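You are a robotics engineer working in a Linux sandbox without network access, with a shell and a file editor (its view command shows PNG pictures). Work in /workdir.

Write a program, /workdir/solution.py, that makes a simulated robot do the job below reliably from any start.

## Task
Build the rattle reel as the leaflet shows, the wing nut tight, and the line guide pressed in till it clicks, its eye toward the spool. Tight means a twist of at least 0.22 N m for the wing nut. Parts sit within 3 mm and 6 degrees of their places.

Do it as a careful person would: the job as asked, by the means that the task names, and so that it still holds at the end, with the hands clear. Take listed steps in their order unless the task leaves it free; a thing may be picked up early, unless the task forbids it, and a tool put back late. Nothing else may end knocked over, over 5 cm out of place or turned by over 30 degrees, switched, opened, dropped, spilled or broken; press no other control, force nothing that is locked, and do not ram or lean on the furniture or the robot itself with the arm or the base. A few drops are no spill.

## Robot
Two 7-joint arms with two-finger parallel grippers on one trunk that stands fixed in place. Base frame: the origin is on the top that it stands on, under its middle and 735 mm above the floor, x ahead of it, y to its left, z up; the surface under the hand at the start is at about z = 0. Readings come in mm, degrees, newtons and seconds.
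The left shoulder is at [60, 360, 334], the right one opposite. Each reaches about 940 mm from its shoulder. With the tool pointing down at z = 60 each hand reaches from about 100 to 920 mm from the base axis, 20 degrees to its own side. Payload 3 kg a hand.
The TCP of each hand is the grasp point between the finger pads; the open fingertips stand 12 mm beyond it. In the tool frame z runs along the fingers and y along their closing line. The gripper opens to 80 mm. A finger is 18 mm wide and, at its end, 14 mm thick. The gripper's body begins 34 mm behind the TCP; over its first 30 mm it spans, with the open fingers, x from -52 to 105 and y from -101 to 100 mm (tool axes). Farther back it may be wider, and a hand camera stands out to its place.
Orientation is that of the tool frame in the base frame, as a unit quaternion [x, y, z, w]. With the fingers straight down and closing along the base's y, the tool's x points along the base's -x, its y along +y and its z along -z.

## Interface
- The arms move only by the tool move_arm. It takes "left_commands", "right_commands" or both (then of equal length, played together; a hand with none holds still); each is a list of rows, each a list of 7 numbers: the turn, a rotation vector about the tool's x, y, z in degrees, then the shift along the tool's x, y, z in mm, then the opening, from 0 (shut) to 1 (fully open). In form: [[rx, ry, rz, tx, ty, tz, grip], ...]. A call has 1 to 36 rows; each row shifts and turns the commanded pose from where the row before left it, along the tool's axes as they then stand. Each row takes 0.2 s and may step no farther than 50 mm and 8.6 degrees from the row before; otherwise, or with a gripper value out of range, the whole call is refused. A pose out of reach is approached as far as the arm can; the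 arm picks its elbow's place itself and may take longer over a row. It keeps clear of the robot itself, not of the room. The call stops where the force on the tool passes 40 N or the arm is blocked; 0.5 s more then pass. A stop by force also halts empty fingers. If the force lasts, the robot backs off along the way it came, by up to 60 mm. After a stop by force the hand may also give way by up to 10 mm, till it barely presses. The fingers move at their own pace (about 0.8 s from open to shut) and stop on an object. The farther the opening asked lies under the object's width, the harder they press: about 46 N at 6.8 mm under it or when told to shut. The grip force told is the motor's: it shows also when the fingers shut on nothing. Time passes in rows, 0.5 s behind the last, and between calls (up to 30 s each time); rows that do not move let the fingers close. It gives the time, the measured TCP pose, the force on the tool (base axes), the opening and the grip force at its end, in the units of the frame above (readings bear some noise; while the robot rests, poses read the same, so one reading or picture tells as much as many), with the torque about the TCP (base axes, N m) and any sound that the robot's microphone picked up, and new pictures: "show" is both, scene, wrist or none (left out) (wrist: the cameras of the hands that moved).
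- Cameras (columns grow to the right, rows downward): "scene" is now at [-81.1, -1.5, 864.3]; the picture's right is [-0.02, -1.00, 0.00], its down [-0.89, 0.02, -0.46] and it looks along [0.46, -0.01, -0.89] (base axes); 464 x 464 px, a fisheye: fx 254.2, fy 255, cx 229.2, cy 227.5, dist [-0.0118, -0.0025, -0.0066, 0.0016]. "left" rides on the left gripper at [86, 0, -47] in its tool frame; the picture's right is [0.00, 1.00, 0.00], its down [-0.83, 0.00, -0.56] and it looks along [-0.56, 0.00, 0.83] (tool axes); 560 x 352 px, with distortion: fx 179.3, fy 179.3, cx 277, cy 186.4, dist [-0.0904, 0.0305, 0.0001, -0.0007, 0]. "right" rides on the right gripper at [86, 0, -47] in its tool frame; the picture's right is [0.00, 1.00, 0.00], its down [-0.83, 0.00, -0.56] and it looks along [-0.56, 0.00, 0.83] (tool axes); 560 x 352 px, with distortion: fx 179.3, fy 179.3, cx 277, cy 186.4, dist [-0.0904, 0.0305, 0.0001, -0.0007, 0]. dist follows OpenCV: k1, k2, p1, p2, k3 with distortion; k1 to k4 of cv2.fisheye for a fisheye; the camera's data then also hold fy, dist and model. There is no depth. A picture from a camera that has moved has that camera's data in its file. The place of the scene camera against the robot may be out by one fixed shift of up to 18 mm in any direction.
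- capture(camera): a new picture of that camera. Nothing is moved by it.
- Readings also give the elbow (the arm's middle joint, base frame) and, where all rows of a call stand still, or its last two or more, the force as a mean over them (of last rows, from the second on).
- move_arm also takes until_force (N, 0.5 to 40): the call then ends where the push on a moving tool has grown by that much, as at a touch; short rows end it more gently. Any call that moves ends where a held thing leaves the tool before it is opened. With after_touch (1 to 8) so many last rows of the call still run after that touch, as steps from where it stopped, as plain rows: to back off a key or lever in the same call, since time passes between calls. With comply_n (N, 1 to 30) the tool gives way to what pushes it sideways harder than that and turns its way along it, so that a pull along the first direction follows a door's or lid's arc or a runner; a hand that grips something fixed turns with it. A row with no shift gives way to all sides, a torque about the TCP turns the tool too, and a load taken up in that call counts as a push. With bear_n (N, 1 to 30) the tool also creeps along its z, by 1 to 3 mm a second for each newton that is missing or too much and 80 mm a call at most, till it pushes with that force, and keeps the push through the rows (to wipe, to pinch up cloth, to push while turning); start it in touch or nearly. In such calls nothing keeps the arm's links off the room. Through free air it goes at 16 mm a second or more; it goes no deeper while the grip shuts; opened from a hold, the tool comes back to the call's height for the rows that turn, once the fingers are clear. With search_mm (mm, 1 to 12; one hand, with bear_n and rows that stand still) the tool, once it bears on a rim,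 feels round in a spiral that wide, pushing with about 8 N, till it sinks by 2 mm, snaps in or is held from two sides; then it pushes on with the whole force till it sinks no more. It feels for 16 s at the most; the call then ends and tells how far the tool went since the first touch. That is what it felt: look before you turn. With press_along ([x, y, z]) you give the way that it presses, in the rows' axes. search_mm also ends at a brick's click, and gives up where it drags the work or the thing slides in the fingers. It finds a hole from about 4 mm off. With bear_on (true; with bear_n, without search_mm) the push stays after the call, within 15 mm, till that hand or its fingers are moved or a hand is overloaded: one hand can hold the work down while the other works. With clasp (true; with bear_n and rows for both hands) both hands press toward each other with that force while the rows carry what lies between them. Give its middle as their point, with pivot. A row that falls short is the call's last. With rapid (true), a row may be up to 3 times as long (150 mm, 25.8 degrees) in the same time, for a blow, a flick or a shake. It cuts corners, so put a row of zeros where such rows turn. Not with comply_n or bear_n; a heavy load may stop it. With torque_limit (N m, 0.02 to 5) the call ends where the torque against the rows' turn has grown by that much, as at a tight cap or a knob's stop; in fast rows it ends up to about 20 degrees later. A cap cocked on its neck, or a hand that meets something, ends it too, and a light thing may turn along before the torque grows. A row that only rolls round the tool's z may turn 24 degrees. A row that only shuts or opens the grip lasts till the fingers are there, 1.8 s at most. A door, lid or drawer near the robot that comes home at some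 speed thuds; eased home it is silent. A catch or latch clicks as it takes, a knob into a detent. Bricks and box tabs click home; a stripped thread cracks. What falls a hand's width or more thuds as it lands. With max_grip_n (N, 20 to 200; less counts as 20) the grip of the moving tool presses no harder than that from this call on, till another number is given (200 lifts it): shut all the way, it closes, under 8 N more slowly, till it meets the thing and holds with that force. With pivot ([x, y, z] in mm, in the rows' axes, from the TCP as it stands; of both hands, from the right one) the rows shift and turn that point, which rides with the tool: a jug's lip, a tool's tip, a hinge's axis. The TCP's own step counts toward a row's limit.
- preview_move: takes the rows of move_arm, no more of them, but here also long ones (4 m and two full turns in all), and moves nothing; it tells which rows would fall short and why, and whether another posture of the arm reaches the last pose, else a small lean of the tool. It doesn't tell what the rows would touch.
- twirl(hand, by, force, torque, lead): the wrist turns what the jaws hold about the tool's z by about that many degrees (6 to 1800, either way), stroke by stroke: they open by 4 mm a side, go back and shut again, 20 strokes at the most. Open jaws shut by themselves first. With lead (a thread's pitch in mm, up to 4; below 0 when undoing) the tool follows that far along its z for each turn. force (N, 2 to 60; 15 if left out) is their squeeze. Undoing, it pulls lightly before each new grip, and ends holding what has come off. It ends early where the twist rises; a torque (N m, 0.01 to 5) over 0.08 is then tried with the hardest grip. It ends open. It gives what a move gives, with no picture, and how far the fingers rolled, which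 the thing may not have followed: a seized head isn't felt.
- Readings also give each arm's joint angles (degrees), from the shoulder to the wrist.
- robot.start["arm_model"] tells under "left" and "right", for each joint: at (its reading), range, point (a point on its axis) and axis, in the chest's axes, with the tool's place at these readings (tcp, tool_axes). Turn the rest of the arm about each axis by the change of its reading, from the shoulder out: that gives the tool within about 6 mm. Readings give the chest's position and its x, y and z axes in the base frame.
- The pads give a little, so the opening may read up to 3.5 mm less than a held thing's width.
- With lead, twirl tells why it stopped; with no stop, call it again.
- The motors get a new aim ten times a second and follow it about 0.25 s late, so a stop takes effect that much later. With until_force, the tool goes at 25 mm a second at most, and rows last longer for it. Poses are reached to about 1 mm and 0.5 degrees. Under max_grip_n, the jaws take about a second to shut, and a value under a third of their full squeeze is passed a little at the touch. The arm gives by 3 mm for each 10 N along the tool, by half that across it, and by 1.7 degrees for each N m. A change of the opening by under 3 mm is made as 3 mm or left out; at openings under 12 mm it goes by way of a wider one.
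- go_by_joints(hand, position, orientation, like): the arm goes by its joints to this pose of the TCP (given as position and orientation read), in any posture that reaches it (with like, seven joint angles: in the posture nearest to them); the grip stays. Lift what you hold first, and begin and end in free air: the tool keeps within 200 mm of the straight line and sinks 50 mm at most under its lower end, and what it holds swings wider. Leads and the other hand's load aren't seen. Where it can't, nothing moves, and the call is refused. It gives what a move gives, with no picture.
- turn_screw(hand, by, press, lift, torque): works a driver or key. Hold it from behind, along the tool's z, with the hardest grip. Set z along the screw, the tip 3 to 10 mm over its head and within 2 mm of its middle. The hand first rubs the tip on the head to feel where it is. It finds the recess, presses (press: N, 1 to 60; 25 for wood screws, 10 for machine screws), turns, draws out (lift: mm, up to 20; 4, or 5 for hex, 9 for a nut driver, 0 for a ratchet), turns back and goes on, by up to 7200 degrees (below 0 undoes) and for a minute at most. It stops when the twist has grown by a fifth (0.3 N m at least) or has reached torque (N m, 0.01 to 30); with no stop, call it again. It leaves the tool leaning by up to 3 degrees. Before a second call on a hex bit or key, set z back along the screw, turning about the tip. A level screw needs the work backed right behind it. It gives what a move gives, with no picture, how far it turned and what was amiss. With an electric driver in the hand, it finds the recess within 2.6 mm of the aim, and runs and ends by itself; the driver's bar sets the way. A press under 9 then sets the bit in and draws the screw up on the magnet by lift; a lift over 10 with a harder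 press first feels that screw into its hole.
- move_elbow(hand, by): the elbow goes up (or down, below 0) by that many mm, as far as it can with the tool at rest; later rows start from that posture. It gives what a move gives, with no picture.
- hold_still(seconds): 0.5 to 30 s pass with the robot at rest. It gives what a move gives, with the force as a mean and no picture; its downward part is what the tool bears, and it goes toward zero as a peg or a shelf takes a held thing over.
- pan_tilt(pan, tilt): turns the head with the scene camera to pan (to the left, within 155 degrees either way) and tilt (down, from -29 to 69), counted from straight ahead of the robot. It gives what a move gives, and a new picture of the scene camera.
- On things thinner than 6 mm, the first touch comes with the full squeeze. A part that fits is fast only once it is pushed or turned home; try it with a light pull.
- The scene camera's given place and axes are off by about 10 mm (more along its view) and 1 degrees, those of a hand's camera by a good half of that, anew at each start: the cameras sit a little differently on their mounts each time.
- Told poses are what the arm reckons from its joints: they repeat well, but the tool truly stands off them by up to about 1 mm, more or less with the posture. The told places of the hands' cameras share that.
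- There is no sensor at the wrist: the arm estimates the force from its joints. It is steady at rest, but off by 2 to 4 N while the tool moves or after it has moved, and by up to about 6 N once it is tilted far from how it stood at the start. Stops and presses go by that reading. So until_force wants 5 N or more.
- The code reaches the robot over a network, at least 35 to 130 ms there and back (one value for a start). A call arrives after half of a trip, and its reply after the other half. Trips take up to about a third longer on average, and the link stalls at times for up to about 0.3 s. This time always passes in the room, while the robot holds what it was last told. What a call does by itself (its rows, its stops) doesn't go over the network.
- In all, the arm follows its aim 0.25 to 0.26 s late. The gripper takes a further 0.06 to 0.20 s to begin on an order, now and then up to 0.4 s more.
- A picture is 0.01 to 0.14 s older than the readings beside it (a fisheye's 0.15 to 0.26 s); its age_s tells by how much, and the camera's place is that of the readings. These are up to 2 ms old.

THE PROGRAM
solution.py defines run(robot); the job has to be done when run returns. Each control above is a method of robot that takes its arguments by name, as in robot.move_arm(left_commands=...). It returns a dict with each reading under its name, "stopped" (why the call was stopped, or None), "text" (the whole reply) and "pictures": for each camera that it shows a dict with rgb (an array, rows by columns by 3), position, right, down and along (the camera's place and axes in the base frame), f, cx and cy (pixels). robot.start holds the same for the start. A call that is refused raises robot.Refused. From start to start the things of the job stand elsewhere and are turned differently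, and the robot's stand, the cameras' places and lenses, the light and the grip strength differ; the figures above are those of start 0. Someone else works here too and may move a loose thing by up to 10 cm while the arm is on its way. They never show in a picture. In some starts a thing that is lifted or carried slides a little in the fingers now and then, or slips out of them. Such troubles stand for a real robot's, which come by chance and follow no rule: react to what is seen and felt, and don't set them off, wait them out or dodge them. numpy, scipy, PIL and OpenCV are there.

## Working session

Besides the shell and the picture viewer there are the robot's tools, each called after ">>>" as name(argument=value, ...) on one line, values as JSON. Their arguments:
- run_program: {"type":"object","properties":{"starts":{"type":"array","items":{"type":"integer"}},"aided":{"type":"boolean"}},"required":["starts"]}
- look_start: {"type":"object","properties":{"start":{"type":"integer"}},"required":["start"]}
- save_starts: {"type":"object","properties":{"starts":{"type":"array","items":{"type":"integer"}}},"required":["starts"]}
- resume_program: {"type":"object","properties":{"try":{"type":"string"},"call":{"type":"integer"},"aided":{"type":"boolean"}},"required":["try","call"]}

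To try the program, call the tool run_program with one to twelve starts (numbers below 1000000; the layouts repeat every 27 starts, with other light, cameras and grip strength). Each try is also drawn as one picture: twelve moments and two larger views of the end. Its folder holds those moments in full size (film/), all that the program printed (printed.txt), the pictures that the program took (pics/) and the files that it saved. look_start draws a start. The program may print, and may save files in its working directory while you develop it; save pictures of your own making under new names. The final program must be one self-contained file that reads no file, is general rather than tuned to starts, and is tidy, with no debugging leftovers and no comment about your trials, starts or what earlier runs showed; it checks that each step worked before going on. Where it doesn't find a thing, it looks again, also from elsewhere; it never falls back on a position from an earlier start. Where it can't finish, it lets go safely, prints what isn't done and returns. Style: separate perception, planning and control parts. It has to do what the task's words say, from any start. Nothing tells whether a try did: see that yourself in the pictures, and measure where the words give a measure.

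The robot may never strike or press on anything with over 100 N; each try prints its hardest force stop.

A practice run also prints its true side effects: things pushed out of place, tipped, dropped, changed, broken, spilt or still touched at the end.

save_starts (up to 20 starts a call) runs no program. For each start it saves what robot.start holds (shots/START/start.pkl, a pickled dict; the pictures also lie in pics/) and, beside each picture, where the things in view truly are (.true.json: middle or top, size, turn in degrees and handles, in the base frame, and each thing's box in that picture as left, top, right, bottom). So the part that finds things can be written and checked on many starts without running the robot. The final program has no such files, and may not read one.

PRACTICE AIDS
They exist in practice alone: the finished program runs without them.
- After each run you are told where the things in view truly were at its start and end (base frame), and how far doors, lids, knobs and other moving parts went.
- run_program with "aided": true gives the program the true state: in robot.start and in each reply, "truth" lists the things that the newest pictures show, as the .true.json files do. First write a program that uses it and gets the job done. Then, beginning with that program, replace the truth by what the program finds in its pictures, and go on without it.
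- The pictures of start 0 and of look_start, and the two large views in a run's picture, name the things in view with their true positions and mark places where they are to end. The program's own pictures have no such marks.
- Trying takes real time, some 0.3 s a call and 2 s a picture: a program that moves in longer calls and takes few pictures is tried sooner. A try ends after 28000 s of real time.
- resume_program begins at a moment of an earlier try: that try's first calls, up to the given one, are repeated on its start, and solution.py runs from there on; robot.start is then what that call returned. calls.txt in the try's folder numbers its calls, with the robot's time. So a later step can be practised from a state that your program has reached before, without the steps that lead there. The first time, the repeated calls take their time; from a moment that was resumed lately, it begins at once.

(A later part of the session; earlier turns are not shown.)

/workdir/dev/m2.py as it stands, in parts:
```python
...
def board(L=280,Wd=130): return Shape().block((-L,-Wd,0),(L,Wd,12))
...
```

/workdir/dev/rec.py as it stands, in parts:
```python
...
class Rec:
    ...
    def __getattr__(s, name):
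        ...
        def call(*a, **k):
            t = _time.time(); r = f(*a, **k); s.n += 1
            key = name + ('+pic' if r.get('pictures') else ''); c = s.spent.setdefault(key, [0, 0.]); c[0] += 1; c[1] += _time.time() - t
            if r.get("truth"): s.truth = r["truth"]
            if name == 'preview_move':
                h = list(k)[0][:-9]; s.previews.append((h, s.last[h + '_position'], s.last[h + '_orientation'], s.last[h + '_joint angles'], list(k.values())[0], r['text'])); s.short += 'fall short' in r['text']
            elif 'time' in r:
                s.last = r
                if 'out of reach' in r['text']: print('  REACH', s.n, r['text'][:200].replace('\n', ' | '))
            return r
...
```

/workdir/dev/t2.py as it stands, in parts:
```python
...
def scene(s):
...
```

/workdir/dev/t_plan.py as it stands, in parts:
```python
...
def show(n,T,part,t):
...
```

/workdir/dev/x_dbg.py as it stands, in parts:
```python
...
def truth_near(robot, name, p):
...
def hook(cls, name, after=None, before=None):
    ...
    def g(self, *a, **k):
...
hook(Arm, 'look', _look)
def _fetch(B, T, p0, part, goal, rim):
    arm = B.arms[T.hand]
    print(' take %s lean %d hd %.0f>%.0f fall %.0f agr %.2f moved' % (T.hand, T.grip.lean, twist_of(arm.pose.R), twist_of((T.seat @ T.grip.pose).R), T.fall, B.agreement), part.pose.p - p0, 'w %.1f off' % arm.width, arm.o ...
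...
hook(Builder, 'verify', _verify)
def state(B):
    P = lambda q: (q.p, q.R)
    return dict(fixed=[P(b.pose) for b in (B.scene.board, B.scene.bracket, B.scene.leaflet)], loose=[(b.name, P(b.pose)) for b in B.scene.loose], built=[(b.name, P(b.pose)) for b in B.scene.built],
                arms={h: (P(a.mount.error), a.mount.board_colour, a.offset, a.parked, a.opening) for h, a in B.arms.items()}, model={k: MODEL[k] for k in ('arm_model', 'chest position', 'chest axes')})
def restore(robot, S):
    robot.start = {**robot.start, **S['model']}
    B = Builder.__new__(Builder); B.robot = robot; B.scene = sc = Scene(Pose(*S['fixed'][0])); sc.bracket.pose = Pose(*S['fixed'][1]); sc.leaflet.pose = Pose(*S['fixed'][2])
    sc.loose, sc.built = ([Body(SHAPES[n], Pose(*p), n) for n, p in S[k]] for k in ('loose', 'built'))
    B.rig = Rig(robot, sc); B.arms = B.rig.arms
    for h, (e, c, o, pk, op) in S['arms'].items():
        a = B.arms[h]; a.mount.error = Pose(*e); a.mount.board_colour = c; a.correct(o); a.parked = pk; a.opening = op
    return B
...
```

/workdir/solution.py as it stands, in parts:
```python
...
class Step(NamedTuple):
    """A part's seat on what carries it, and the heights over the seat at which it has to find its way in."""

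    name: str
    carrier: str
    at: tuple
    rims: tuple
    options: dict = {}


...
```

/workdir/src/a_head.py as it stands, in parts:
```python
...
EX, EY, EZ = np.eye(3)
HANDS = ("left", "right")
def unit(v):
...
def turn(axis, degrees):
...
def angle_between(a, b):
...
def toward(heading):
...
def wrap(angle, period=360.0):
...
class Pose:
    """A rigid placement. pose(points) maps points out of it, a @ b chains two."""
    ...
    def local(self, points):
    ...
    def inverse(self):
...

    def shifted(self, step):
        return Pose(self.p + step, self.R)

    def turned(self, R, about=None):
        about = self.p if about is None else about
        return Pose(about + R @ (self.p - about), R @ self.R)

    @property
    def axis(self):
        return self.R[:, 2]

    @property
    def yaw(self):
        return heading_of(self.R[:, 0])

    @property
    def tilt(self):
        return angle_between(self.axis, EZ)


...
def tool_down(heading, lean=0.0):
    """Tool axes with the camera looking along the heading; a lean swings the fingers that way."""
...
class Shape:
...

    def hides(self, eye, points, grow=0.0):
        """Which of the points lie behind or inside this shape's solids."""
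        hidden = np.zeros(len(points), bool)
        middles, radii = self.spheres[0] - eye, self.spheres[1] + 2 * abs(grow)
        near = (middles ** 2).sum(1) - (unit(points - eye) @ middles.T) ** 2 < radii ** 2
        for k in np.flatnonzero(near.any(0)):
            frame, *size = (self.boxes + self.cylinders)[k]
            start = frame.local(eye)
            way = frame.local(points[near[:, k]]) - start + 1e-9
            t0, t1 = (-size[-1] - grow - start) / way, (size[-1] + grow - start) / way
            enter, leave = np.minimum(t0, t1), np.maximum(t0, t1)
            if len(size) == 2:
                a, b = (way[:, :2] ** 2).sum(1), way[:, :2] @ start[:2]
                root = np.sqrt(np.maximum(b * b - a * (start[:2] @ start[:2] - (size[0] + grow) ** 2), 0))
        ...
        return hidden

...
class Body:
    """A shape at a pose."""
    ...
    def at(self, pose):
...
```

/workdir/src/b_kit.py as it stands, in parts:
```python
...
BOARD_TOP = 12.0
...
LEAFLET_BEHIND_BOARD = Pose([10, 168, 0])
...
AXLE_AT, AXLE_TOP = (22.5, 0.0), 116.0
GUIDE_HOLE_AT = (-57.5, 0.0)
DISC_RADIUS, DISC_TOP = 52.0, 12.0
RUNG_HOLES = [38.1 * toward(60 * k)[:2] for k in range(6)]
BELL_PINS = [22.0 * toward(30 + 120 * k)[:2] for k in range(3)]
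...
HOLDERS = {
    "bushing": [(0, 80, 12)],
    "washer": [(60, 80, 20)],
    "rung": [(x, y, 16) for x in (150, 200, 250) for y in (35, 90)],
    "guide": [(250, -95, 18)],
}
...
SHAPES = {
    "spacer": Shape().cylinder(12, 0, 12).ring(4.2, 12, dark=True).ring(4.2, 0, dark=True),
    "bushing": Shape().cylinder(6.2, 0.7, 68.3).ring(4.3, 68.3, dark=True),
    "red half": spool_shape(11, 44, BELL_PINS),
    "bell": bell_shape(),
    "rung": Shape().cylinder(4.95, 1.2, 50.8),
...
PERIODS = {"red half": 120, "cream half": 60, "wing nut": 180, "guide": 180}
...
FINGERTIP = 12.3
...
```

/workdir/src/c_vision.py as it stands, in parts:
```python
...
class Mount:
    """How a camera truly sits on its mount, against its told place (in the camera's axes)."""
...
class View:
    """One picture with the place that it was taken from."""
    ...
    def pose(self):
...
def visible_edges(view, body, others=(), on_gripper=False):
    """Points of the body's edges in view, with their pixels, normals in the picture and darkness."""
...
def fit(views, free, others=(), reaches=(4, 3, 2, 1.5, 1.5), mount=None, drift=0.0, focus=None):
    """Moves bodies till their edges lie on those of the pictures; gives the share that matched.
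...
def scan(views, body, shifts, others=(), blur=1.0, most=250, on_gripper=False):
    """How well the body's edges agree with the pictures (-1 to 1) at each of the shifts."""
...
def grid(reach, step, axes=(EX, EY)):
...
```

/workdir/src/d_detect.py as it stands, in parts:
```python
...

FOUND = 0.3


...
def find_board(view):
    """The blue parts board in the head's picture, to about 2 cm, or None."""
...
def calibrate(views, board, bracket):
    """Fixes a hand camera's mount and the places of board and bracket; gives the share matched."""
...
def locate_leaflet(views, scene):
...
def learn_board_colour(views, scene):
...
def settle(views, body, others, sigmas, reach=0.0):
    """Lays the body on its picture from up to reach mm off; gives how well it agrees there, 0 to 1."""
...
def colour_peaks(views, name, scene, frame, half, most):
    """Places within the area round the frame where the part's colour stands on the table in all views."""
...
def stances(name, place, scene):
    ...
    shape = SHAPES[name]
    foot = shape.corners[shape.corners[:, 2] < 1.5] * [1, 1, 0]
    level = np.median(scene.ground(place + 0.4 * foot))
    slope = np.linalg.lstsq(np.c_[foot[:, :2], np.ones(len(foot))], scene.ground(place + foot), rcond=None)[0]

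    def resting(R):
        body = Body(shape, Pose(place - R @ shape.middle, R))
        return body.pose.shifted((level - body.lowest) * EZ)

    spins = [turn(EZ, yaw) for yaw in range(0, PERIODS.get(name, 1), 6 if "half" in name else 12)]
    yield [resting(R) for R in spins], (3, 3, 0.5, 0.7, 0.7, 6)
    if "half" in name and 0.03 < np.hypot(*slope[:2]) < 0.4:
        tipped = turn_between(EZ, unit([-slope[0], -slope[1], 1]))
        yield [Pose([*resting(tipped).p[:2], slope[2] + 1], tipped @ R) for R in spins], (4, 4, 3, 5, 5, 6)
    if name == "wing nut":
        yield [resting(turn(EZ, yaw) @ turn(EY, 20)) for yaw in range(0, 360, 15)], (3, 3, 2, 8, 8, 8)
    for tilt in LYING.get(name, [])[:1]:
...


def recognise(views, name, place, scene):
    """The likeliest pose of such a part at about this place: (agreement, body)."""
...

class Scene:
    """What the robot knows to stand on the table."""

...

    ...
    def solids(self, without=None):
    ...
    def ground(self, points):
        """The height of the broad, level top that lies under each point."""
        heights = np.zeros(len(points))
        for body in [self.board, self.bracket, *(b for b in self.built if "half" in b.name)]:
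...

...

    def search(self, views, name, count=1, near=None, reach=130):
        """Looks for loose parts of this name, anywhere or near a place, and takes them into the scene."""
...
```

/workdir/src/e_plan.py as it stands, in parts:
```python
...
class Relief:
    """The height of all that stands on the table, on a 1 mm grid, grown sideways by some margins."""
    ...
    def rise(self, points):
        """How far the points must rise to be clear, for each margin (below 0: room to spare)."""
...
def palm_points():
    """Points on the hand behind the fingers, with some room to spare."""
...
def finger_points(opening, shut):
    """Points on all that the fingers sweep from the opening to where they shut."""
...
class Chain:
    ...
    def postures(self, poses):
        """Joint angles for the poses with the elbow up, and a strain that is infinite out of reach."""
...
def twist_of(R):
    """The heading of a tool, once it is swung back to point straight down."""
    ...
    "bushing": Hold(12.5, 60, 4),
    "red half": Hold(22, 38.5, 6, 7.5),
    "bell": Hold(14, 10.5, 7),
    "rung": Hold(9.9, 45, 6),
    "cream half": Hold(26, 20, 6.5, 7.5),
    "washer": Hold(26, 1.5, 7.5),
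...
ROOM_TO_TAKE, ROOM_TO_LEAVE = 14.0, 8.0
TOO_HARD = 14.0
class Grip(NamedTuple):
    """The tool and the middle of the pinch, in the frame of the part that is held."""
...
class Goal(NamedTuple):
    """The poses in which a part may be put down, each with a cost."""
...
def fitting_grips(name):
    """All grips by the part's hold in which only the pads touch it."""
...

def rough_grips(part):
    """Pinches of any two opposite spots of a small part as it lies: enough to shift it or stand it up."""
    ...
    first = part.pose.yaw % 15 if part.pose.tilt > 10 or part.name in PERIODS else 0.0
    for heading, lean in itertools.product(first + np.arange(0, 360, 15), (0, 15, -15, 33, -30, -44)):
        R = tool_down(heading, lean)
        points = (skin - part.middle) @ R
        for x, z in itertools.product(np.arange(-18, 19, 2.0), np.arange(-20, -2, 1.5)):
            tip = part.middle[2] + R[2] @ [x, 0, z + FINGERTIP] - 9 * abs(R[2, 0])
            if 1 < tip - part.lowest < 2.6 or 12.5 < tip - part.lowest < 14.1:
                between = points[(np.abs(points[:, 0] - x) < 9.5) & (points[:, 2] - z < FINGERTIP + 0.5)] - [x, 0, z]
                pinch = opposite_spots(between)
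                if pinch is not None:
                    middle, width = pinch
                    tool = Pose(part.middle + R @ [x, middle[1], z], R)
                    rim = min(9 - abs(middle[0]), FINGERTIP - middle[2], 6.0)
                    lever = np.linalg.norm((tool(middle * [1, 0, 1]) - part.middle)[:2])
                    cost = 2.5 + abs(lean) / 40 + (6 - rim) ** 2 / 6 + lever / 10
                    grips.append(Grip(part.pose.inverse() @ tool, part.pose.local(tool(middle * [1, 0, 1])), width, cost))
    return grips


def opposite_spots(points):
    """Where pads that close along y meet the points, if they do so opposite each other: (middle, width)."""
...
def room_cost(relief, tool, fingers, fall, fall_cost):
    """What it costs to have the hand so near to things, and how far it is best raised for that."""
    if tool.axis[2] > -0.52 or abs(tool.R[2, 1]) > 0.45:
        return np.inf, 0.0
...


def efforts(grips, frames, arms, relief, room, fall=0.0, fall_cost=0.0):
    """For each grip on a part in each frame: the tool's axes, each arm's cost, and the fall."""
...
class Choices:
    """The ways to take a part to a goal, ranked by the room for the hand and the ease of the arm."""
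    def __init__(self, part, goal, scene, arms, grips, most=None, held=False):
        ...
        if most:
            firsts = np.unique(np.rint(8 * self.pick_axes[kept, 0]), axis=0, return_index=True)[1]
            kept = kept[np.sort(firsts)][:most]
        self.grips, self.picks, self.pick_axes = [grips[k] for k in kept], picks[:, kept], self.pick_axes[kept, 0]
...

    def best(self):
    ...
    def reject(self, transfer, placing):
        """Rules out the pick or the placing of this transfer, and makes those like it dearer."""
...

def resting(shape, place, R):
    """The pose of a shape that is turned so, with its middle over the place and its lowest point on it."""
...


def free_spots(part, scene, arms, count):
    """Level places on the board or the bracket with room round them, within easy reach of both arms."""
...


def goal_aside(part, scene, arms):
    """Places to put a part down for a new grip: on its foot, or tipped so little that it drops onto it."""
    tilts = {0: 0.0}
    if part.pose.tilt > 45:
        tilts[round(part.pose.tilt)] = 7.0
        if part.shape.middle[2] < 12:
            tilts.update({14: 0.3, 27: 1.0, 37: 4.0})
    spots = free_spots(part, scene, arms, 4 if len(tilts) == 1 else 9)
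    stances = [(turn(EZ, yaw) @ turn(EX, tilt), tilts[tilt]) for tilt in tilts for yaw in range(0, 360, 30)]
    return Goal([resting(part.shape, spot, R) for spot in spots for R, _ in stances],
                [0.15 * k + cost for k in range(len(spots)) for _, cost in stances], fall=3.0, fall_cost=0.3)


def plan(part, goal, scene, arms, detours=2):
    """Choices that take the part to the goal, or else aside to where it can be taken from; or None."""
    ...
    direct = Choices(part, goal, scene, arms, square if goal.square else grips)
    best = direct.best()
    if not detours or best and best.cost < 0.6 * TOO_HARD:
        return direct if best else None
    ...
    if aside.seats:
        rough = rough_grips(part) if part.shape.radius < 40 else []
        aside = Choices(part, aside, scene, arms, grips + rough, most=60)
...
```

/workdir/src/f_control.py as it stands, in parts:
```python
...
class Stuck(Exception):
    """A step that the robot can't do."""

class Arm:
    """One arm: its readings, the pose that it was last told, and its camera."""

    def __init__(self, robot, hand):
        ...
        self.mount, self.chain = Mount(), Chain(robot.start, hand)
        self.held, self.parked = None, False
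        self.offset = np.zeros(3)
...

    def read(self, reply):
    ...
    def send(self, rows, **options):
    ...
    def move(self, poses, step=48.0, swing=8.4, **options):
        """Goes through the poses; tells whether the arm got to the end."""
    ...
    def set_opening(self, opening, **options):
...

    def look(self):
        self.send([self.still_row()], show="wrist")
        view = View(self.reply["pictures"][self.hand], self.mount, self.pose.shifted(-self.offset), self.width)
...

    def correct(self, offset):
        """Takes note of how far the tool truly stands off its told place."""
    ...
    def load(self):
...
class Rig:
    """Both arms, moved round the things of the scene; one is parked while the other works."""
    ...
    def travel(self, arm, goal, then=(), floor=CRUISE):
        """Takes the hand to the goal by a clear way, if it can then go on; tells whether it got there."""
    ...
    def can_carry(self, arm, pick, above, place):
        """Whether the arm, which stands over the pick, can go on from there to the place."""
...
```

```bash
cd /workdir; python3 - <<'E'
p='src/e_plan.py'; s=open(p).read()
s=s.replace("tool.axis[2] > -0.52","tool.axis[2] > -0.38")
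s=s.replace("""    tilts = {0: 0.0}
    if part.pose.tilt > 45:
        tilts[round(part.pose.tilt)] = 7.0
        if part.shape.middle[2] < 12:
            tilts.update({14: 0.3, 27: 1.0, 37: 4.0})
    spots = free_spots(part, scene, arms, 4 if len(tilts) == 1 else 9)
""","""    tilts, fall = {0: 0.0}, 3.0
    if part.pose.tilt > 45:
        tilts = {0: 0.0, round(part.pose.tilt): 6.0}
        if part.shape.middle[2] < 12:
            tilts, fall = {12: 0.0, 26: 0.7, round(part.pose.tilt): 6.0}, 18.0
    spots = free_spots(part, scene, arms, 5)
""")
s=s.replace("fall=3.0, fall_cost=0.3)","fall, fall_cost=0.1)")
s=s.replace("""        for x, z in itertools.product(np.arange(-18, 19, 2.0), np.arange(-20, -2, 1.5)):
            tip = part.middle[2] + R[2] @ [x, 0, z + FINGERTIP] - 9 * abs(R[2, 0])
            if 1 < tip - part.lowest < 2.6 or 12.5 < tip - part.lowest < 14.1:
                between = points[(np.abs(points[:, 0] - x) < 9.5) & (points[:, 2] - z < FINGERTIP + 0.5)] - [x, 0, z]
                pinch = opposite_spots(between)
                if pinch is not None:
                    middle, width = pinch
                    tool = Pose(part.middle + R @ [x, middle[1], z], R)
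                    rim = min(9 - abs(middle[0]), FINGERTIP - middle[2], 6.0)
                    lever = np.linalg.norm((tool(middle * [1, 0, 1]) - part.middle)[:2])
                    cost = 2.5 + abs(lean) / 40 + (6 - rim) ** 2 / 6 + lever / 10
                    grips.append(Grip(part.pose.inverse() @ tool, part.pose.local(tool(middle * [1, 0, 1])), width, cost))
""","""        for x, tip in itertools.product(np.arange(-18, 19, 1.0), ground + np.array([1.0, 4.0, BOARD_TOP + 2])):
            z = (tip + 9 * abs(R[2, 0]) - part.middle[2] - R[2, 0] * x) / R[2, 2] - FINGERTIP
            between = points[(np.abs(points[:, 0] - x) < 9.3) & (points[:, 2] - z < FINGERTIP + 0.3)] - [x, 0, z]
            if pinch := opposite_spots(between):
                middle, width = pinch
                tool = Pose(part.middle + R @ [x, middle[1], z], R)
                spot, rim = tool(middle * [1, 0, 1]), min(9 - abs(middle[0]), FINGERTIP - middle[2], 6.0)
                cost = 2 + abs(lean) / 40 + (6 - rim) ** 2 / 8 + np.linalg.norm(spot - part.middle) / 10
                grips.append(Grip(part.pose.inverse() @ tool, part.pose.local(spot), width, cost + 0.1 * abs(middle[0])))
""")
s=s.replace("def rough_grips(part):","def rough_grips(part, ground):").replace("rough_grips(part) if","rough_grips(part, scene.ground(part.middle[None])[0]) if")
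s=s.replace("(0, 15, -15, 33, -30, -44)","(0, 15, -15, 31, -30, -43)").replace("most=60","most=40")
open(p,'w').write(s)
p='src/d_detect.py'; s=open(p).read()
s=s.replace("heights = np.zeros(len(points))","heights = np.full(len(points), self.board.pose.p[2])")
open(p,'w').write(s)
E
cd dev; (python3 t_plan.py  2 3 7 8 > o1.txt 2>&1 &  python3 t_plan.py 21 24 > o2.txt 2>&1; wait); cat o1.txt o2.txt | grep -v "^  [bw]"; cat > t3.py <<'E'
from t2 import *
for s,name in((8,'wing nut'),(21,'bell')):
    sc=scene(s); part=[b for b in sc.loose if b.name==name][0]; rel=Relief(sc.solids(part)); Gs=rough_grips(part,sc.ground(part.middle[None])[0])
    room=np.array([room_cost(rel,part.pose@g.pose,finger_points(g.width+14,g.width),0,0)[0] for g in Gs]); print(len(Gs),'room ok',np.isfinite(room).sum(),part.pose.yaw,part.lowest,sc.board.pose.p)
    E=efforts(Gs,[part.pose],arms,rel,14)[1][:,:,0]; tot=E+[g.cost for g in Gs]
    for i in np.argsort(tot.ravel())[:4]:
        a,j=np.unravel_index(i,tot.shape); g=Gs[j]; t=part.pose@g.pose
        print('   ',HANDS[a],'w',g.width,'lean %.0f'%np.degrees(np.arcsin(-t.R[2,0])),g.pose.local(g.pinch)[::2],'hd %.0f'%twist_of(t.R),'grip %.1f room %.1f strain %.1f'%(g.cost,room[j],E[a,j]-room[j]))
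E
python3 t3.py
```

```text
start 2
  aside bell 12.6s cost 9.3 left w14 lean 0 pad [4.5 6.1] fall 0 hd -138 -> -120 tilt 96 -> 96 [ 286. -345.   10.] [277. -39.  22.]
  aside bell 5.4s cost 6.0 right w17 lean 14 pad [-0.1  7. ] fall 16 hd 60 -> 60 tilt 96 -> 26 [277. -39.  22.] [232. -57.  17.]
  aside wing nut 2.4s cost 3.0 right w41 lean 0 pad [-3.  -0.7] fall 0 hd 47 -> 90 tilt 0 -> 0 [ 598. -259.   13.] [202.  -3.  13.]
start 3
  aside bell 3.5s cost 6.1 right w14 lean 14 pad [-4.2  9.1] fall 7 hd 132 -> -30 tilt 97 -> 26 [ 586. -313.    9.] [189. -49.  17.]
  aside wing nut 2.7s cost 1.9 left w18 lean 10 pad [-2.5 10. ] fall 0 hd -80 -> -90 tilt 0 -> 0 [ 153. -182.   13.] [200.  -5.  13.]
start 7
  aside bell 4.4s cost 7.5 right w17 lean 14 pad [0.9 7.5] fall 17 hd 174 -> 120 tilt 97 -> 26 [ 335. -446.    9.] [304. -93.  17.]
  aside wing nut 2.7s cost 3.3 right w18 lean 0 pad [-2.3  6.3] fall 0 hd 121 -> 90 tilt 1 -> 0 [ 410. -304.   12.] [200.  -5.  13.]
start 8
  aside bell 4.7s cost 0.0 right w14 lean 0 pad [0. 7.] fall 0 hd 30 -> 90 tilt 0 -> 0 [ 651. -296.    0.] [291. -55.  13.]
   wing nut NONE [ 222.58 -296.87   13.23] 122.11617767360814 1.4675116539001465
start 21
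  aside bell 4.6s cost 8.5 right w17 lean -43 pad [-5.6  8.7] fall 6 hd 47 -> 60 tilt 97 -> 26 [ 246. -362.    9.] [ 438. -305.   17.]
  aside wing nut 2.5s cost 2.2 right w18 lean -20 pad [-2.5 10. ] fall 0 hd -50 -> 90 tilt 0 -> 0 [ 354. -303.   13.] [200.  -4.  13.]
start 24
  aside bell 7.6s cost 9.2 right w21 lean 0 pad [-4.1  7.4] fall 0 hd 47 -> 90 tilt 97 -> 97 [ 387. -456.    8.] [213. -35.  22.]
  aside bell 5.1s cost 5.6 right w14 lean 14 pad [-4.5  8.8] fall 1 hd 150 -> 60 tilt 97 -> 26 [213. -35.  22.] [237. -79.  17.]
  aside wing nut 2.0s cost 3.8 right w41 lean -14 pad [1.7 6.1] fall 2 hd -101 -> 90 tilt 13 -> 0 [ 482. -466.    0.] [199.  -4.  13.]
474 room ok 96 -57.562071333505536 0.2148528023446854 [ 319.56 -167.9     0.93]
    left w 40 lean 15 [3.86 9.32] hd -163 grip 4.3 room 0.0 strain 0.3
    left w 40 lean 15 [3.05 9.4 ] hd -163 grip 4.3 room 0.3 strain 0.3
    left w 40 lean 15 [2.05 9.66] hd -163 grip 4.4 room 0.3 strain 0.3
    left w 41 lean 15 [0.06 9.17] hd -148 grip 3.7 room 1.0 strain 0.3
1142 room ok 821 137.10380657204607 0.50508763497354 [ 320.12 -166.81    1.25]
    left w 21 lean -15 [-1.27  7.88] hd 2 grip 3.0 room 0.0 strain 0.1
    left w 21 lean -15 [0.09 8.09] hd -13 grip 3.0 room 0.0 strain 0.0
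    left w 21 lean -15 [-0.27  8.15] hd 2 grip 3.0 room 0.0 strain 0.1
    left w 21 lean -15 [-0.91  8.03] hd -13 grip 3.1 room 0.0 strain 0.0
```

```bash
cd /workdir; sed -i 's/heights = np.full(len(points), self.board.pose.p\[2\])/heights = np.zeros(len(points))/' src/d_detect.py; cd dev; cat > t3.py <<'E'
from t2 import *
sc=scene(8); sc.loose=[b for b in sc.loose if b.name in('wing nut','guide')]; part=[b for b in sc.loose if b.name=='wing nut'][0]
print(part.pose.R)
for it in range(2):
    A=goal_aside(part,sc,arms); print(len(A.seats)); t=time.time()
    C=Choices(part,A,sc,arms,fitting_grips(part.name)+rough_grips(part,sc.ground(part.middle[None])[0]),most=40); print(len(C.grips),C.picks.min(),C.places.min()); T=C.best()
    print([(g.width,round(np.degrees(np.arcsin(-(part.pose@g.pose).R[2,0])))) for g in C.grips])
    if T: show('x',T,part,t); part.pose=T.seat
E
python3 t3.py
```

```text
[[ 0.54 -0.45 -0.71]
 [-0.84 -0.29 -0.45]
 [-0.    0.85 -0.53]]
180
6 4.135367247158267 6.042665309922976
[(40, 15), (41, 15), (33, 15), (41, -30), (13, -15), (13, 15)]
  x          1.4s cost 10.3 left w40 lean 14 pad [4.1 8.6] fall 0 hd -163 -> -45 tilt 122 -> 122 [ 223. -297.   13.] [192.  -1.  26.]
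180
40 2.6525063356768728 6.006050219332097
[(41, 0), (41, 0), (40, 0), (33, 0), (40, 0), (40, 0), (33, 0), (33, 0), (40, 0), (32, 0), (33, -15), (33, -15), (33, 15), (33, 15), (41, -15), (13, 0), (41, 15), (14, 0), (13, 0), (40, -15), (14, 0), (40, -15), (32, -15), (33, -30), (40, -15), (40, 15), (40, 15), (18, -30), (33, -30), (13, 0), (32, 0), (40, 15), (13, 0), (32, 15), (13, 0), (20, -30), (18, 31), (33, 31), (33, -43), (13, 0)]
  x          3.0s cost 8.7 left w41 lean 0 pad [-0.2  7.7] fall 0 hd -30 -> -30 tilt 122 -> 122 [192.  -1.  26.] [206.  41.  26.]
```

```bash
cd /workdir; python3 - <<'E'
p='src/e_plan.py'; s=open(p).read()
s=s.replace("""                grips.append(Grip(part.pose.inverse() @ tool, part.pose.local(spot), width, cost + 0.1 * abs(middle[0])))
""","""                cost += 0.1 * abs(middle[0]) + 2.5 * (part.pose.tilt > 45 and abs(R[:, 1] @ part.pose.R[:, 0]) < 0.99)
                grips.append(Grip(part.pose.inverse() @ tool, part.pose.local(spot), width, cost))
""").replace("round(part.pose.tilt): 6.0","round(part.pose.tilt): 4.5")
open(p,'w').write(s)
E
cd dev; python3 t3.py | grep -v "^\[("
```

```text
[[ 0.54 -0.45 -0.71]
 [-0.84 -0.29 -0.45]
 [-0.    0.85 -0.53]]
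180
6 4.753480746751924 4.542665309922976
  x          1.5s cost 9.5 left w41 lean 15 pad [0.1 8.8] fall 0 hd -148 -> -90 tilt 122 -> 122 [ 223. -297.   13.] [199.   3.  26.]
180
40 2.667863425653411 4.506050219332097
  x          3.2s cost 7.2 right w41 lean 0 pad [0.2 7.7] fall 0 hd 90 -> 90 tilt 122 -> 122 [199.   3.  26.] [213.  46.  26.]
```

```bash
cd /workdir/dev; cat >> t3.py <<'E'
for i,g in enumerate(C.grips):
    l=round(np.degrees(np.arcsin(-(part.pose@g.pose).R[2,0])))
    if g.width>39 and abs(l)>20:
        tl=np.array([s.tilt for s in A.seats]); print(g.width,l,g.pose.local(g.pinch),C.picks[:,i],[C.places[:,i,abs(tl-x)<1].min() for x in (12,26)],'part lean',angle_between(g.pose.axis,-EZ))
E
python3 t3.py | tail -8
```

```text
6 4.753480746751924 4.542665309922976
[(41, 15), (41, -30), (40, 15), (33, 15), (13, -15), (13, 15)]
  x          1.5s cost 9.5 left w41 lean 15 pad [0.1 8.8] fall 0 hd -148 -> -90 tilt 122 -> 122 [ 223. -297.   13.] [199.   3.  26.]
180
40 2.667863425653411 4.506050219332097
[(41, 0), (41, 0), (41, -15), (41, -15), (41, 15), (41, 15), (18, -30), (18, -30), (18, -43), (41, -43), (40, 0), (40, 0), (40, 0), (32, 0), (33, 0), (32, 0), (18, 31), (40, 0), (33, 0), (18, 31), (33, 0), (33, 0), (33, -15), (33, 15), (33, -15), (14, 0), (33, -15), (33, 15), (14, 0), (33, 15), (13, 0), (40, -15), (13, 0), (40, -15), (33, -30), (32, -15), (13, 0), (40, 15), (33, -30), (13, 0)]
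  x          3.2s cost 7.2 right w41 lean 0 pad [0.2 7.7] fall 0 hd 90 -> 90 tilt 122 -> 122 [199.   3.  26.] [213.  46.  26.]
41 -43 [-5.23 -0.    8.45] [4.67  inf] [np.float64(inf), np.float64(inf)] part lean 78.99999999999999
```

```bash
cd /workdir; python3 - <<'E'
p='src/e_plan.py'; s=open(p).read()
s=s.replace("""            firsts = np.unique(np.rint(8 * self.pick_axes[kept, 0]), axis=0, return_index=True)[1]
""","""            kinds = np.c_[8 * self.pick_axes[kept, 0], [grips[k].width / 10 for k in kept]]
            firsts = np.unique(np.rint(kinds), axis=0, return_index=True)[1]
""").replace("4.5}, 18.0","6.0}, 36.0").replace("round(part.pose.tilt): 4.5","round(part.pose.tilt): 6.0")
open(p,'w').write(s)
E
cd dev; python3 t3.py | grep -v "^\[(" | tail -9
```

```text
41 -54 [-5.13  0.    8.2 ] [ inf 4.29] [np.float64(inf), np.float64(inf)] part lean 151.99999999999997
41 -41 [-4.88 -0.    8.52] [ inf 4.62] [np.float64(inf), np.float64(inf)] part lean 165.00000000000003
41 53 [-5.23 -0.    8.45] [4.67  inf] [np.float64(inf), np.float64(4.540172064183966)] part lean 78.99999999999999
40 -74 [-0.18 -0.    7.77] [6.35 5.15] [np.float64(inf), np.float64(inf)] part lean 122.0
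40 74 [0.18 0.   7.77] [5.24  inf] [np.float64(inf), np.float64(inf)] part lean 122.0
40 -74 [0.45 0.   7.76] [ inf 5.27] [np.float64(inf), np.float64(inf)] part lean 122.0
40 74 [-0.45 -0.    7.76] [5.38 6.32] [np.float64(inf), np.float64(inf)] part lean 122.0
41 53 [4.56 0.   8.63] [ inf 5.55] [np.float64(inf), np.float64(inf)] part lean 153.0
41 -65 [4.85 0.   8.25] [5.8 inf] [np.float64(inf), np.float64(2.4463293075859824)] part lean 90.99999999999999
```

```bash
cd /workdir; python3 - <<'E'
p='src/d_detect.py'; s=open(p).read()
s=s.replace("FOUND = 0.3\n","FOUND, SURE = 0.3, 0.6\n")
s=s.replace('''
    def resting(R):
        body = Body(shape, Pose(place - R @ shape.middle, R))
        return body.pose.shifted((level - body.lowest) * EZ)

''','''    place = np.array([*place[:2], level])
''')
s=s.replace("resting(R) for R","resting(shape, place, R) for R").replace("resting(tipped)","resting(shape, place, tipped)").replace("[resting(turn(","[resting(shape, place, turn(")
s=s.replace("np.median(scene.ground(place + 0.4 * foot))","np.median(scene.ground(place + 0.4 * foot))")
s=s.replace('''class Scene:
''','''def refit_held(view, held, grip, others):
    """Finds how a part sits in the fingers now; gives the share of its edges that matched."""
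    def pinch(body):
        across = view.tool.R[:, 1]
        return Pose(body.pose(grip.pinch), np.c_[unit(np.cross(across, -body.pose.axis)), across, -body.pose.axis])

    def refit(body):
        spin = 2.0 * (body.name in PERIODS)
        return fit([view], [(body, (0.5, 0.3, 1.0, 0.5, 2.0, spin), pinch(body))], others), body

    if "half" in held.name:
        turned = [held.at(held.pose @ Pose(R=turn(EZ, yaw))) for yaw in range(-20, 21, 2)]
        held.pose = max(turned, key=lambda body: scan([view], body, np.zeros((1, 3)), others, most=600)[0]).pose
    frame = pinch(held)
    share, best = refit(held.at(held.pose))
    if share < SURE:
        shifts = grid(10, 1.0, (0.5 * frame.R[:, 0], frame.R[:, 2]))
        tries = [held.at(held.pose.turned(turn(frame.R[:, 1], tip), frame.p)) for tip in range(-42, 43, 3)]
        scores = np.array([scan([view], body, shifts, others) for body in tries])
        for k in np.argsort(-scores.max(1))[:3]:
            other_share, other = refit(tries[k].at(tries[k].pose.shifted(shifts[scores[k].argmax()])))
            if other_share > share + 0.08:
                share, best = other_share, other
    held.pose = best.pose
    return share


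class Scene:
''')
a=s.index("    def search(self, views")
s=s[:a]+'''    def fitted(self, name):
        return next(body for body in [self.bracket, *self.built] if body.name == name)

    def refit_spool(self, view, held):
        """Follows the red half, which has some play and can turn on its bushing, with all that it carries."""
        red = self.fitted("red half")
        before = red.pose
        fit([view], [(red, (0.3, 0.3, 0.2, 0, 0, 3))], self.solids() + held)
        for body in self.built[self.built.index(red) + 1:]:
            body.pose = red.pose @ before.inverse() @ body.pose

    def search(self, views, name, count=1, near=None, reach=130, least=FOUND):
        """Looks for loose parts of this name, anywhere or near a place, and takes them into the scene."""
        frame, half = (self.board.pose, self.AREA) if near is None else (Pose(near), (reach, reach))
        found = [recognise(views, name, place, self) for place in colour_peaks(views, name, self, frame, half, count + 2)]
        taken = []
        for agreement, body in sorted(found, key=lambda item: -item[0]):
            if agreement > least and len(taken) < count and all(np.linalg.norm(body.middle - b.middle) > 12 for b in taken):
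                taken.append(body)
        self.loose += taken
        return taken

    def confirm(self, view, part):
        """Refits a loose part to a near view, or looks for it round about; tells whether it is still there."""
        seen = part.at(part.pose)
        spin = 4 if part.name in PERIODS or part.pose.tilt > 45 else 0
        tip = 2.0 if 3 < part.pose.tilt < 45 else 0.2
        self.agreement = agreement = settle([view], seen, self.solids(part), (3, 3, tip / 2, tip, tip, spin), 4.0)
        if agreement < SURE:
            self.loose.remove(part)
            if self.search([view], part.name, near=part.middle, least=max(FOUND, agreement + 0.1)) or agreement < FOUND:
                return False
            self.loose.append(part)
        part.pose = seen.pose
        return True
'''
open(p,'w').write(s)

p='src/e_plan.py'; s=open(p).read()
a=s.index("def resting(shape"); b=s.index("def free_spots")
rest=s[a:b]; s=s[:a]+s[b:]
s=s.replace('''def plan(part, goal, scene, arms, detours=2):''','''def plan(part, goal, scene, arms, detours=2, shortcut=True):''')
s=s.replace("    best = direct.best()\n","    best = direct.best() if shortcut else None\n")
s+='''

def viewpoints(place, arms, relief, heights=(70, 130)):
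    """Arms and poses of their tools for a look at the place, the easiest first."""
    poses = [Pose(place + height * EZ, tool_down(heading, lean))
             for height in heights for heading in range(0, 360, 30) for lean in (-35, -15, 10)]
    poses = [pose for pose in poses
             if max(relief.rise(pose(points))[-1] for points in (palm_points(), finger_points(40, 40))) < -8]
    ranked = [(strain + 0.5 * arm.parked + pose.p[2] / 200 + abs(joints[6] - arm.joints[6]) / 400, arm, pose)
              for arm in arms if poses for pose, joints, strain in zip(poses, *arm.chain.postures(poses))]
    return [(arm, pose) for cost, arm, pose in sorted(ranked, key=lambda item: item[0]) if cost < 5]
'''
open(p,'w').write(s)
p='src/a_head.py'; s=open(p).read()
s+="\n\n"+rest.rstrip()+"\n"
open(p,'w').write(s)

p='src/f_control.py'; s=open(p).read()
s=s.replace('''class Arm:
''','''class Mishap(Exception):
    """Something that went wrong, which a new try may put right."""


class Arm:
''')
s=s.replace("self.held, self.parked = None, False","self.held, self.grip, self.parked = None, None, False")
s=s.replace('''    def look(self):
''','''    def rise(self, by, step=5.0):
        return self.move([self.aim.shifted(by * EZ)], step=step)

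    def lower(self, goal, rims=(), end=0.0):
        """Feels its way down to end mm over the goal, slowest near the rims; gives how far it fell short."""
        heights = [max(self.aim.p[2] - goal.p[2], end + 0.1)]
        while heights[-1] > end:
            near = min(abs(heights[-1] - 1 - rim) for rim in (*rims, 0)) < 4
            heights.append(max(heights[-1] - (1.5 if near else 4.5), end))
        self.move([goal.shifted(height * EZ) for height in heights[1:]], until_force=8)
        return self.pose.p[2] - goal.p[2] - end

    def take(self, part, grip):
        """Comes down on the part from right above it, pinches it and lifts it; tells whether it has it."""
        pick = part.pose @ grip.pose
        self.move([pick.shifted((part.highest + 18 - pick.p[2]) * EZ)])
        if self.lower(pick) < 2.5:
            pose = self.pose.inverse() @ part.pose
            self.set_opening(0)
            if -4.5 < self.width - grip.width < 3.5 and self.width > 1.0:
                self.held = part.at(pose.shifted(-pose(grip.pinch)[1] * EY))
                self.grip = grip._replace(width=self.width)
                self.rise(26)
                return True
            self.set_opening(max(grip.width, self.width) + ROOM_TO_TAKE)
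        self.rise(part.highest + 30 - self.aim.p[2], 10.0)
        return False

    def holds(self):
        return self.width > max(self.grip.width - 5.0, 1.0)

    def let_go(self):
        self.set_opening(max(self.width, self.grip.width) + 1 + ROOM_TO_LEAVE)
        self.held = None
        self.rise(12, 4.0)

    def insert(self, place, rims, end):
        """Lowers the held part over its rims, pecking round the place where it meets one."""
        self.move([place.shifted((rims[0] + 4) * EZ)], step=4.0)
        pecks = [r * toward(a + first) for r, first in ((0.9, 0), (1.7, 30)) for a in (0, 180, 60, 240, 120, 300)]
        for shift in [np.zeros(3), *pecks]:
            if shift.any():
                self.move([Pose([*self.aim.p[:2], self.pose.p[2] + 3], place.R),
                           Pose([*(place.p + shift)[:2], self.pose.p[2] + 3], place.R)])
            if self.lower(place.shifted(shift), rims, end) < 2.0 or not self.holds():
                return self.holds()
        return False

    def look(self):
''')
open(p,'w').write(s)
p='src/a_head.py'; s=open(p).read()
s=s.replace('''    def hides(self, eye, points, grow=0.0):
        return self.shape''','''    @property
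    def highest(self):
        return self.pose(self.shape.corners)[:, 2].max()

    def hides(self, eye, points, grow=0.0):
        return self.shape''')
open(p,'w').write(s)
E
cat > src/g_job.py <<'E'


# ======================================================================================
# The job
# ======================================================================================

class Step(NamedTuple):
    """A part's seat on what carries it, and the heights over the seat at which it has to find its way in."""

    name: str
    carrier: str
    at: tuple
    rims: tuple
    fall: float = 0.0
    fall_cost: float = 0.1


STEPS = [
    Step("spacer", "bracket", (*AXLE_AT, 19), (97,), 75, 0.01),
    Step("bushing", "bracket", (*AXLE_AT, 31), (85,)),
    Step("red half", "bracket", (*AXLE_AT, 31), (85, 69), 16, 0.03),
    *(Step("bell", "red half", (*at, DISC_TOP), (29, 11), 8) for at in BELL_PINS),
    *(Step("rung", "red half", (*at, 4), (8,)) for at in RUNG_HOLES),
    Step("cream half", "red half", (0, 0, 44), (41, 25, 12)),
    Step("washer", "bracket", (*AXLE_AT, 100), (16,), 6, 0.05),
    Step("wing nut", "bracket", (*AXLE_AT, 103), (13,)),
    Step("guide", "bracket", (*GUIDE_HOLE_AT, 10), (9,)),
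]
SCATTERED = {"red half": 1, "cream half": 1, "bell": 3, "spacer": 1, "wing nut": 1}
TRIES = 10

# Places of the hands over the board for a look at everything: x, y, z, heading, lean.
LOOKOUTS = {
    "right": [(200, -70, 190, -20, -25), (230, -10, 170, 90, -10), (200, -50, 190, 190, -20)],
    "left": [(-90, -20, 190, 180, -25), (-40, -50, 170, -90, -10), (20, -10, 190, 0, -25), (-60, -20, 190, 80, -15)],
}


class Builder:
    """Takes the leaflet's steps one by one."""

    def __init__(self, robot):
        self.robot = robot
        self.scene = Scene(find_board(View(robot.start["pictures"]["scene"], Mount())))
        self.rig = Rig(robot, self.scene)
        self.arms = self.rig.arms
        self.last_seen = {}

    def look_out(self, hand):
        arm, views = self.arms[hand], []
        for x, y, z, heading, lean in LOOKOUTS[hand]:
            if self.rig.travel(arm, self.scene.board.pose @ Pose([x, y, z], tool_down(heading, lean)), floor=150):
                views.append(arm.look())
        return views

    def survey(self):
        scene = self.scene
        for arm in self.arms.values():
            arm.move([arm.aim.shifted(max(350 - arm.aim.p[2], 0) * EZ)])
        views = {hand: self.look_out(hand) for hand in LOOKOUTS}
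        for hand in HANDS:
            board, bracket = scene.board.at(scene.board.pose), scene.bracket.at(scene.bracket.pose)
            calibrate(views[hand], board, bracket)
            if hand == HANDS[0]:
                scene.board.pose, scene.bracket.pose = (b.pose.shifted(-board.pose.p[2] * EZ) for b in (board, bracket))
            self.arms[hand].correct(scene.bracket.pose.p - bracket.pose.p)
            for view in views[hand]:
                view.drift = view.drift + self.arms[hand].offset
            learn_board_colour(views[hand], scene)
        views = views["left"] + views["right"]
        scene.leaflet.pose = scene.board.pose @ LEAFLET_BEHIND_BOARD
        locate_leaflet(views, scene)
        scene.loose = [Body(SHAPES[name], scene.board.pose @ Pose(at), name) for name in HOLDERS for at in HOLDERS[name]]
        for name, count in SCATTERED.items():
            scene.search(views, name, count)

    def looks_at(self, place, count, wanted=lambda arm, pose: True):
        """Views of the place from different sides, as they are taken."""
        headings = []
        for arm, pose in viewpoints(place, list(self.arms.values()), Relief(self.scene.solids())):
            heading = twist_of(pose.R)
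            if len(headings) < count and all(abs(wrap(heading - other)) > 70 for other in headings) and wanted(arm, pose):
                if self.rig.travel(arm, pose):
                    headings.append(heading)
                    yield self.rig.look(arm, place)

    def find(self, name):
        """Looks for a part round where it was last seen, and then all over the table."""
        views = []
        if name in self.last_seen:
            place = np.array([*self.last_seen[name][:2], 60.0])
            for view in self.looks_at(place, 3):
                views.append(view)
                if len(views) > 1 and self.scene.search(views, name, near=place, reach=180, least=0.45):
                    return
        views += [view for hand in LOOKOUTS for view in self.look_out(hand)]
        if not self.scene.search(views, name):
            raise Mishap(f"the {name} is nowhere to be seen")

    def goal_of(self, step):
        seat = self.scene.fitted(step.carrier).pose @ Pose(step.at)
        seats = [seat @ Pose(R=turn(EZ, yaw)) for yaw in range(0, 360, 15 if step.name == "wing nut" else PERIODS.get(step.name, 15))]
        return Goal(seats, [0.0] * len(seats), step.fall, step.fall_cost, step.name == "wing nut")

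    def choose(self, step, goal, shortcut):
        parts = [part for part in self.scene.loose if part.name == step.name][:3]
        for detours in (0, 2):
            plans = [plan(part, goal, self.scene, list(self.arms.values()), detours, shortcut) for part in parts]
            choices = min(filter(None, plans), key=lambda choices: choices.best().cost, default=None)
            if choices and (detours or choices.best().cost < 0.6 * TOO_HARD):
                return choices
        raise Stuck(f"the {step.name} lies where no hand can take it")

    def fetch(self, choices, headroom):
        """Takes the part in a hand by the best transfer that the arm can follow; gives that, or None."""
        scene, rig, part = self.scene, self.rig, choices.part
        for _ in range(14):
            transfer = choices.best()
            if transfer is None:
                break
            arm, grip = self.arms[transfer.hand], transfer.grip
            pick, place = part.pose @ grip.pose, transfer.seat @ grip.pose
            arm.opening = grip.width + ROOM_TO_TAKE
            if not rig.travel(arm, pick.shifted((max(part.highest + 32, 82) - pick.p[2]) * EZ), [pick]):
                choices.reject(transfer, placing=False)
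            elif not rig.can_carry(arm, pick, place.shifted(headroom * EZ), place.shifted(transfer.fall * EZ)):
                choices.reject(transfer, placing=True)
            else:
                self.last_seen[part.name] = part.middle
                if not scene.confirm(rig.look(arm, part.middle), part):
                    raise Mishap(f"the {part.name} isn't where it was")
                if np.linalg.norm((part.pose @ grip.pose).p - pick.p) > 3.5:
                    raise Mishap(f"the {part.name} lies a little off")
                if not arm.take(part, grip):
                    raise Mishap(f"the fingers missed the {part.name}")
                scene.loose.remove(part)
                return transfer
        return None

    def check_hold(self, arm):
        if not arm.holds():
            name, arm.held = arm.held.name, None
            self.last_seen[name] = arm.pose.p
            arm.set_opening(arm.grip.width + ROOM_TO_LEAVE)
            raise Mishap(f"the {name} slipped out of the fingers")

    def carry(self, arm, seat, headroom):
        self.check_hold(arm)
        arrived = self.rig.travel(arm, (seat @ arm.held.pose.inverse()).shifted(headroom * EZ))
        self.check_hold(arm)
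        if not arrived:
            raise Mishap(f"the arm didn't get there with the {arm.held.name}")

    def put_aside(self, arm, transfer):
        scene, part = self.scene, arm.held
        self.carry(arm, transfer.seat, transfer.fall + 25)
        arm.lower(transfer.seat @ part.pose.inverse(), end=transfer.fall - 0.5)
        arm.let_go()
        arm.rise(50, 20.0)
        self.last_seen[part.name] = transfer.seat.p
        scene.search([self.rig.look(arm, transfer.seat.p)], part.name, near=transfer.seat.p, reach=70)

    def align(self, arm, step, seat):
        """Looks at the held part over its seat; gives the pose of the tool that has it there."""
        scene, carrier = self.scene, self.scene.fitted(step.carrier)
        view = self.rig.look(arm, carrier.pose(seat.p) + step.rims[0] * EZ)
        held, = arm.load()
        self.held_share = refit_held(view, held, arm.grip, scene.solids())
        arm.held.pose = arm.pose.inverse() @ held.pose
        if step.carrier == "red half":
            scene.refit_spool(view, [held])
        return carrier.pose @ seat @ arm.held.pose.inverse()

    def fit_part(self, arm, step, transfer):
        scene, carrier = self.scene, self.scene.fitted(step.carrier)
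        seat, headroom = carrier.pose.inverse() @ transfer.seat, step.rims[0] + 10
        for _ in range(3):
            self.carry(arm, carrier.pose @ seat, headroom)
            place = self.align(arm, step, seat)
            if step.name == "wing nut":
                done = self.screw(arm, place, step.rims[0])
            elif step.name == "guide":
                done = self.press(arm, place, step.rims[0])
            else:
                done = arm.insert(place, step.rims, transfer.fall)
            self.check_hold(arm)
            if done:
                break
            arm.rise(place.p[2] + headroom - arm.aim.p[2])
        else:
            raise Mishap(f"the {step.name} won't go in")
        part = arm.held.at(carrier.pose @ seat)
        arm.let_go()
        scene.built.append(part)
        arm.rise(max(place.p[2] + headroom, 150) - arm.aim.p[2], 20.0)
        self.verify(arm, part)

    def verify(self, arm, part):
        view = self.rig.look(arm, part.middle)
        self.seen = part.at(part.pose)
        self.agreement = fit([view], [(self.seen, (0.5, 0.5, 2, 1, 1, 3 * (part.name in PERIODS)))], self.scene.solids(part))
        self.count = len(visible_edges(view, part, self.scene.solids(part))[0])

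    def build(self, step):
        shortcut = True
        for _ in range(TRIES):
            try:
                if not any(part.name == step.name for part in self.scene.loose):
                    self.find(step.name)
                goal = self.goal_of(step)
                choices = self.choose(step, goal, shortcut)
                transfer = self.fetch(choices, step.rims[0] + 10 if choices.goal is goal else 40)
                shortcut = transfer is not None
                if transfer and choices.goal is goal:
                    return self.fit_part(self.arms[transfer.hand], step, transfer)
                if transfer:
                    self.put_aside(self.arms[transfer.hand], transfer)
            except Mishap as mishap:
                print(f"Trying again: {mishap}.")
                if any(arm.held for arm in self.arms.values()):
                    raise Stuck("held")
        raise Stuck(f"the {step.name} isn't in its place")

    def screw(self, arm, place, rim):
        arm.lower(place, (rim,), rim - 6)
        for stroke in range(24):
            room = 100 - arm.joints[6] if arm.chain.roll_sense < 0 else arm.joints[6] + 190
            by = min(180, room)
            arm.send([[0, 0, by / 12, 0, 0, 0, 0]] * 12, bear_n=6, torque_limit=0.3)
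            print("  stroke", stroke, round(by), arm.pose.p - place.p, arm.force, arm.torque[2].round(2), arm.joints[6], arm.width, arm.reply["stopped"])
            if arm.reply["stopped"]:
                break
            arm.aim = Pose([*place.p[:2], arm.pose.p[2]], tool_down(twist_of(arm.pose.R)))
            arm.move([arm.aim.shifted(EZ)])
            arm.set_opening(50)
            arm.move([arm.aim @ Pose(R=turn(EZ, -k)) for k in (90, 180)], swing=23)
            arm.set_opening(0)
        arm.aim = arm.pose
        return True

    def press(self, arm, place, rim):
        print("  short", arm.lower(place, (rim,)), arm.force)
        for force in (15, 25, 35):
            arm.move([place.shifted(-8 * EZ)], step=1.0, until_force=force)
            print("  press", force, arm.pose.p - place.p, arm.force, arm.reply["text"][:150], {k: v for k, v in arm.reply.items() if "sound" in k})
            if arm.pose.p[2] < place.p[2] + 1:
                break
        return True
E
python3 - <<'E'
p='/workdir/dev/x_dbg.py'; s=open(p).read()
a=s.index("def _fetch("); b=s.index("def state(B)")
s=s[:a]+'''def _fetch(B, T, p0, C, headroom):
    if T is None: print(' no transfer'); return
    arm = B.arms[T.hand]; part = C.part
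    print(' take%s %s c%.1f lean %d hd %.0f>%.0f fall %.0f agr %.2f moved' % ('' if headroom != 40 else ' ASIDE tilt %.0f>%.0f' % (part.pose.tilt, T.seat.tilt), T.hand[0], T.cost, np.degrees(np.arcsin(-arm.pose.R[2, 0])), twist_of(arm.pose.R), twist_of((T.seat @ T.grip.pose).R), T.fall, B.scene.agreement), part.pose.p - p0, 'w %.1f/%.0f' % (arm.width, T.grip.width))
hook(Builder, 'fetch', _fetch, lambda B, C, *a: C.part.pose.p)
def _align(B, place, h0, arm, step, seat):
    print(' held %.2f d' % B.held_share, arm.held.pose(arm.grip.pinch) - h0(arm.grip.pinch), Rotation.from_matrix(arm.held.pose.R @ h0.R.T).as_rotvec(degrees=True), 'off', arm.offset, ('yaw %.1f' % B.scene.fitted('red half').pose.yaw if step.carrier != 'bracket' else ''))
hook(Builder, 'align', _align, lambda B, arm, *a: arm.held.pose)
def _lower(arm, short, b, place, rims=(), end=0):
    if arm.reply['stopped']: print('  touch', 'holding' if arm.held else 'empty', arm.pose.p - place.p, 'F', arm.force)
hook(Arm, 'lower', _lower)
def _verify(B, r, b, arm, part):
    t = truth_near(B.robot, part.name, part.middle)
    print(' seen %.2f n%d' % (B.agreement, B.count), B.seen.pose.p - part.pose.p, 'true', t and (np.array(t['centre']) - part.middle, t['yaw'], t['tilt']))
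hook(Builder, 'verify', _verify)
'''+s[b:]
s=s.replace("B.arms = B.rig.arms\n","B.arms = B.rig.arms; B.last_seen = {}\n")
open(p,'w').write(s)
E
python3 - <<'E'
p='/workdir/src/g_job.py'; s=open(p).read()
s=s.replace('''        seat = self.scene.fitted(step.carrier).pose @ Pose(step.at)
''','''        carrier = self.scene.fitted(step.carrier)
        seat = carrier.pose @ Pose(step.at)
        if step.name == "bell":
            pins = [carrier.pose @ Pose([*at, DISC_TOP]) for at in BELL_PINS]
            free = [pin for pin in pins if all(np.linalg.norm(pin.p - body.pose.p) > 8 for body in self.scene.built)]
            seat = min(free, key=lambda pin: np.linalg.norm(pin.p - self.arms["right"].chain.shoulder))
''')
open(p,'w').write(s)
E
dev/build.sh dev/rec.py dev/x_dbg.py
```

```text
1913 solution.py
```

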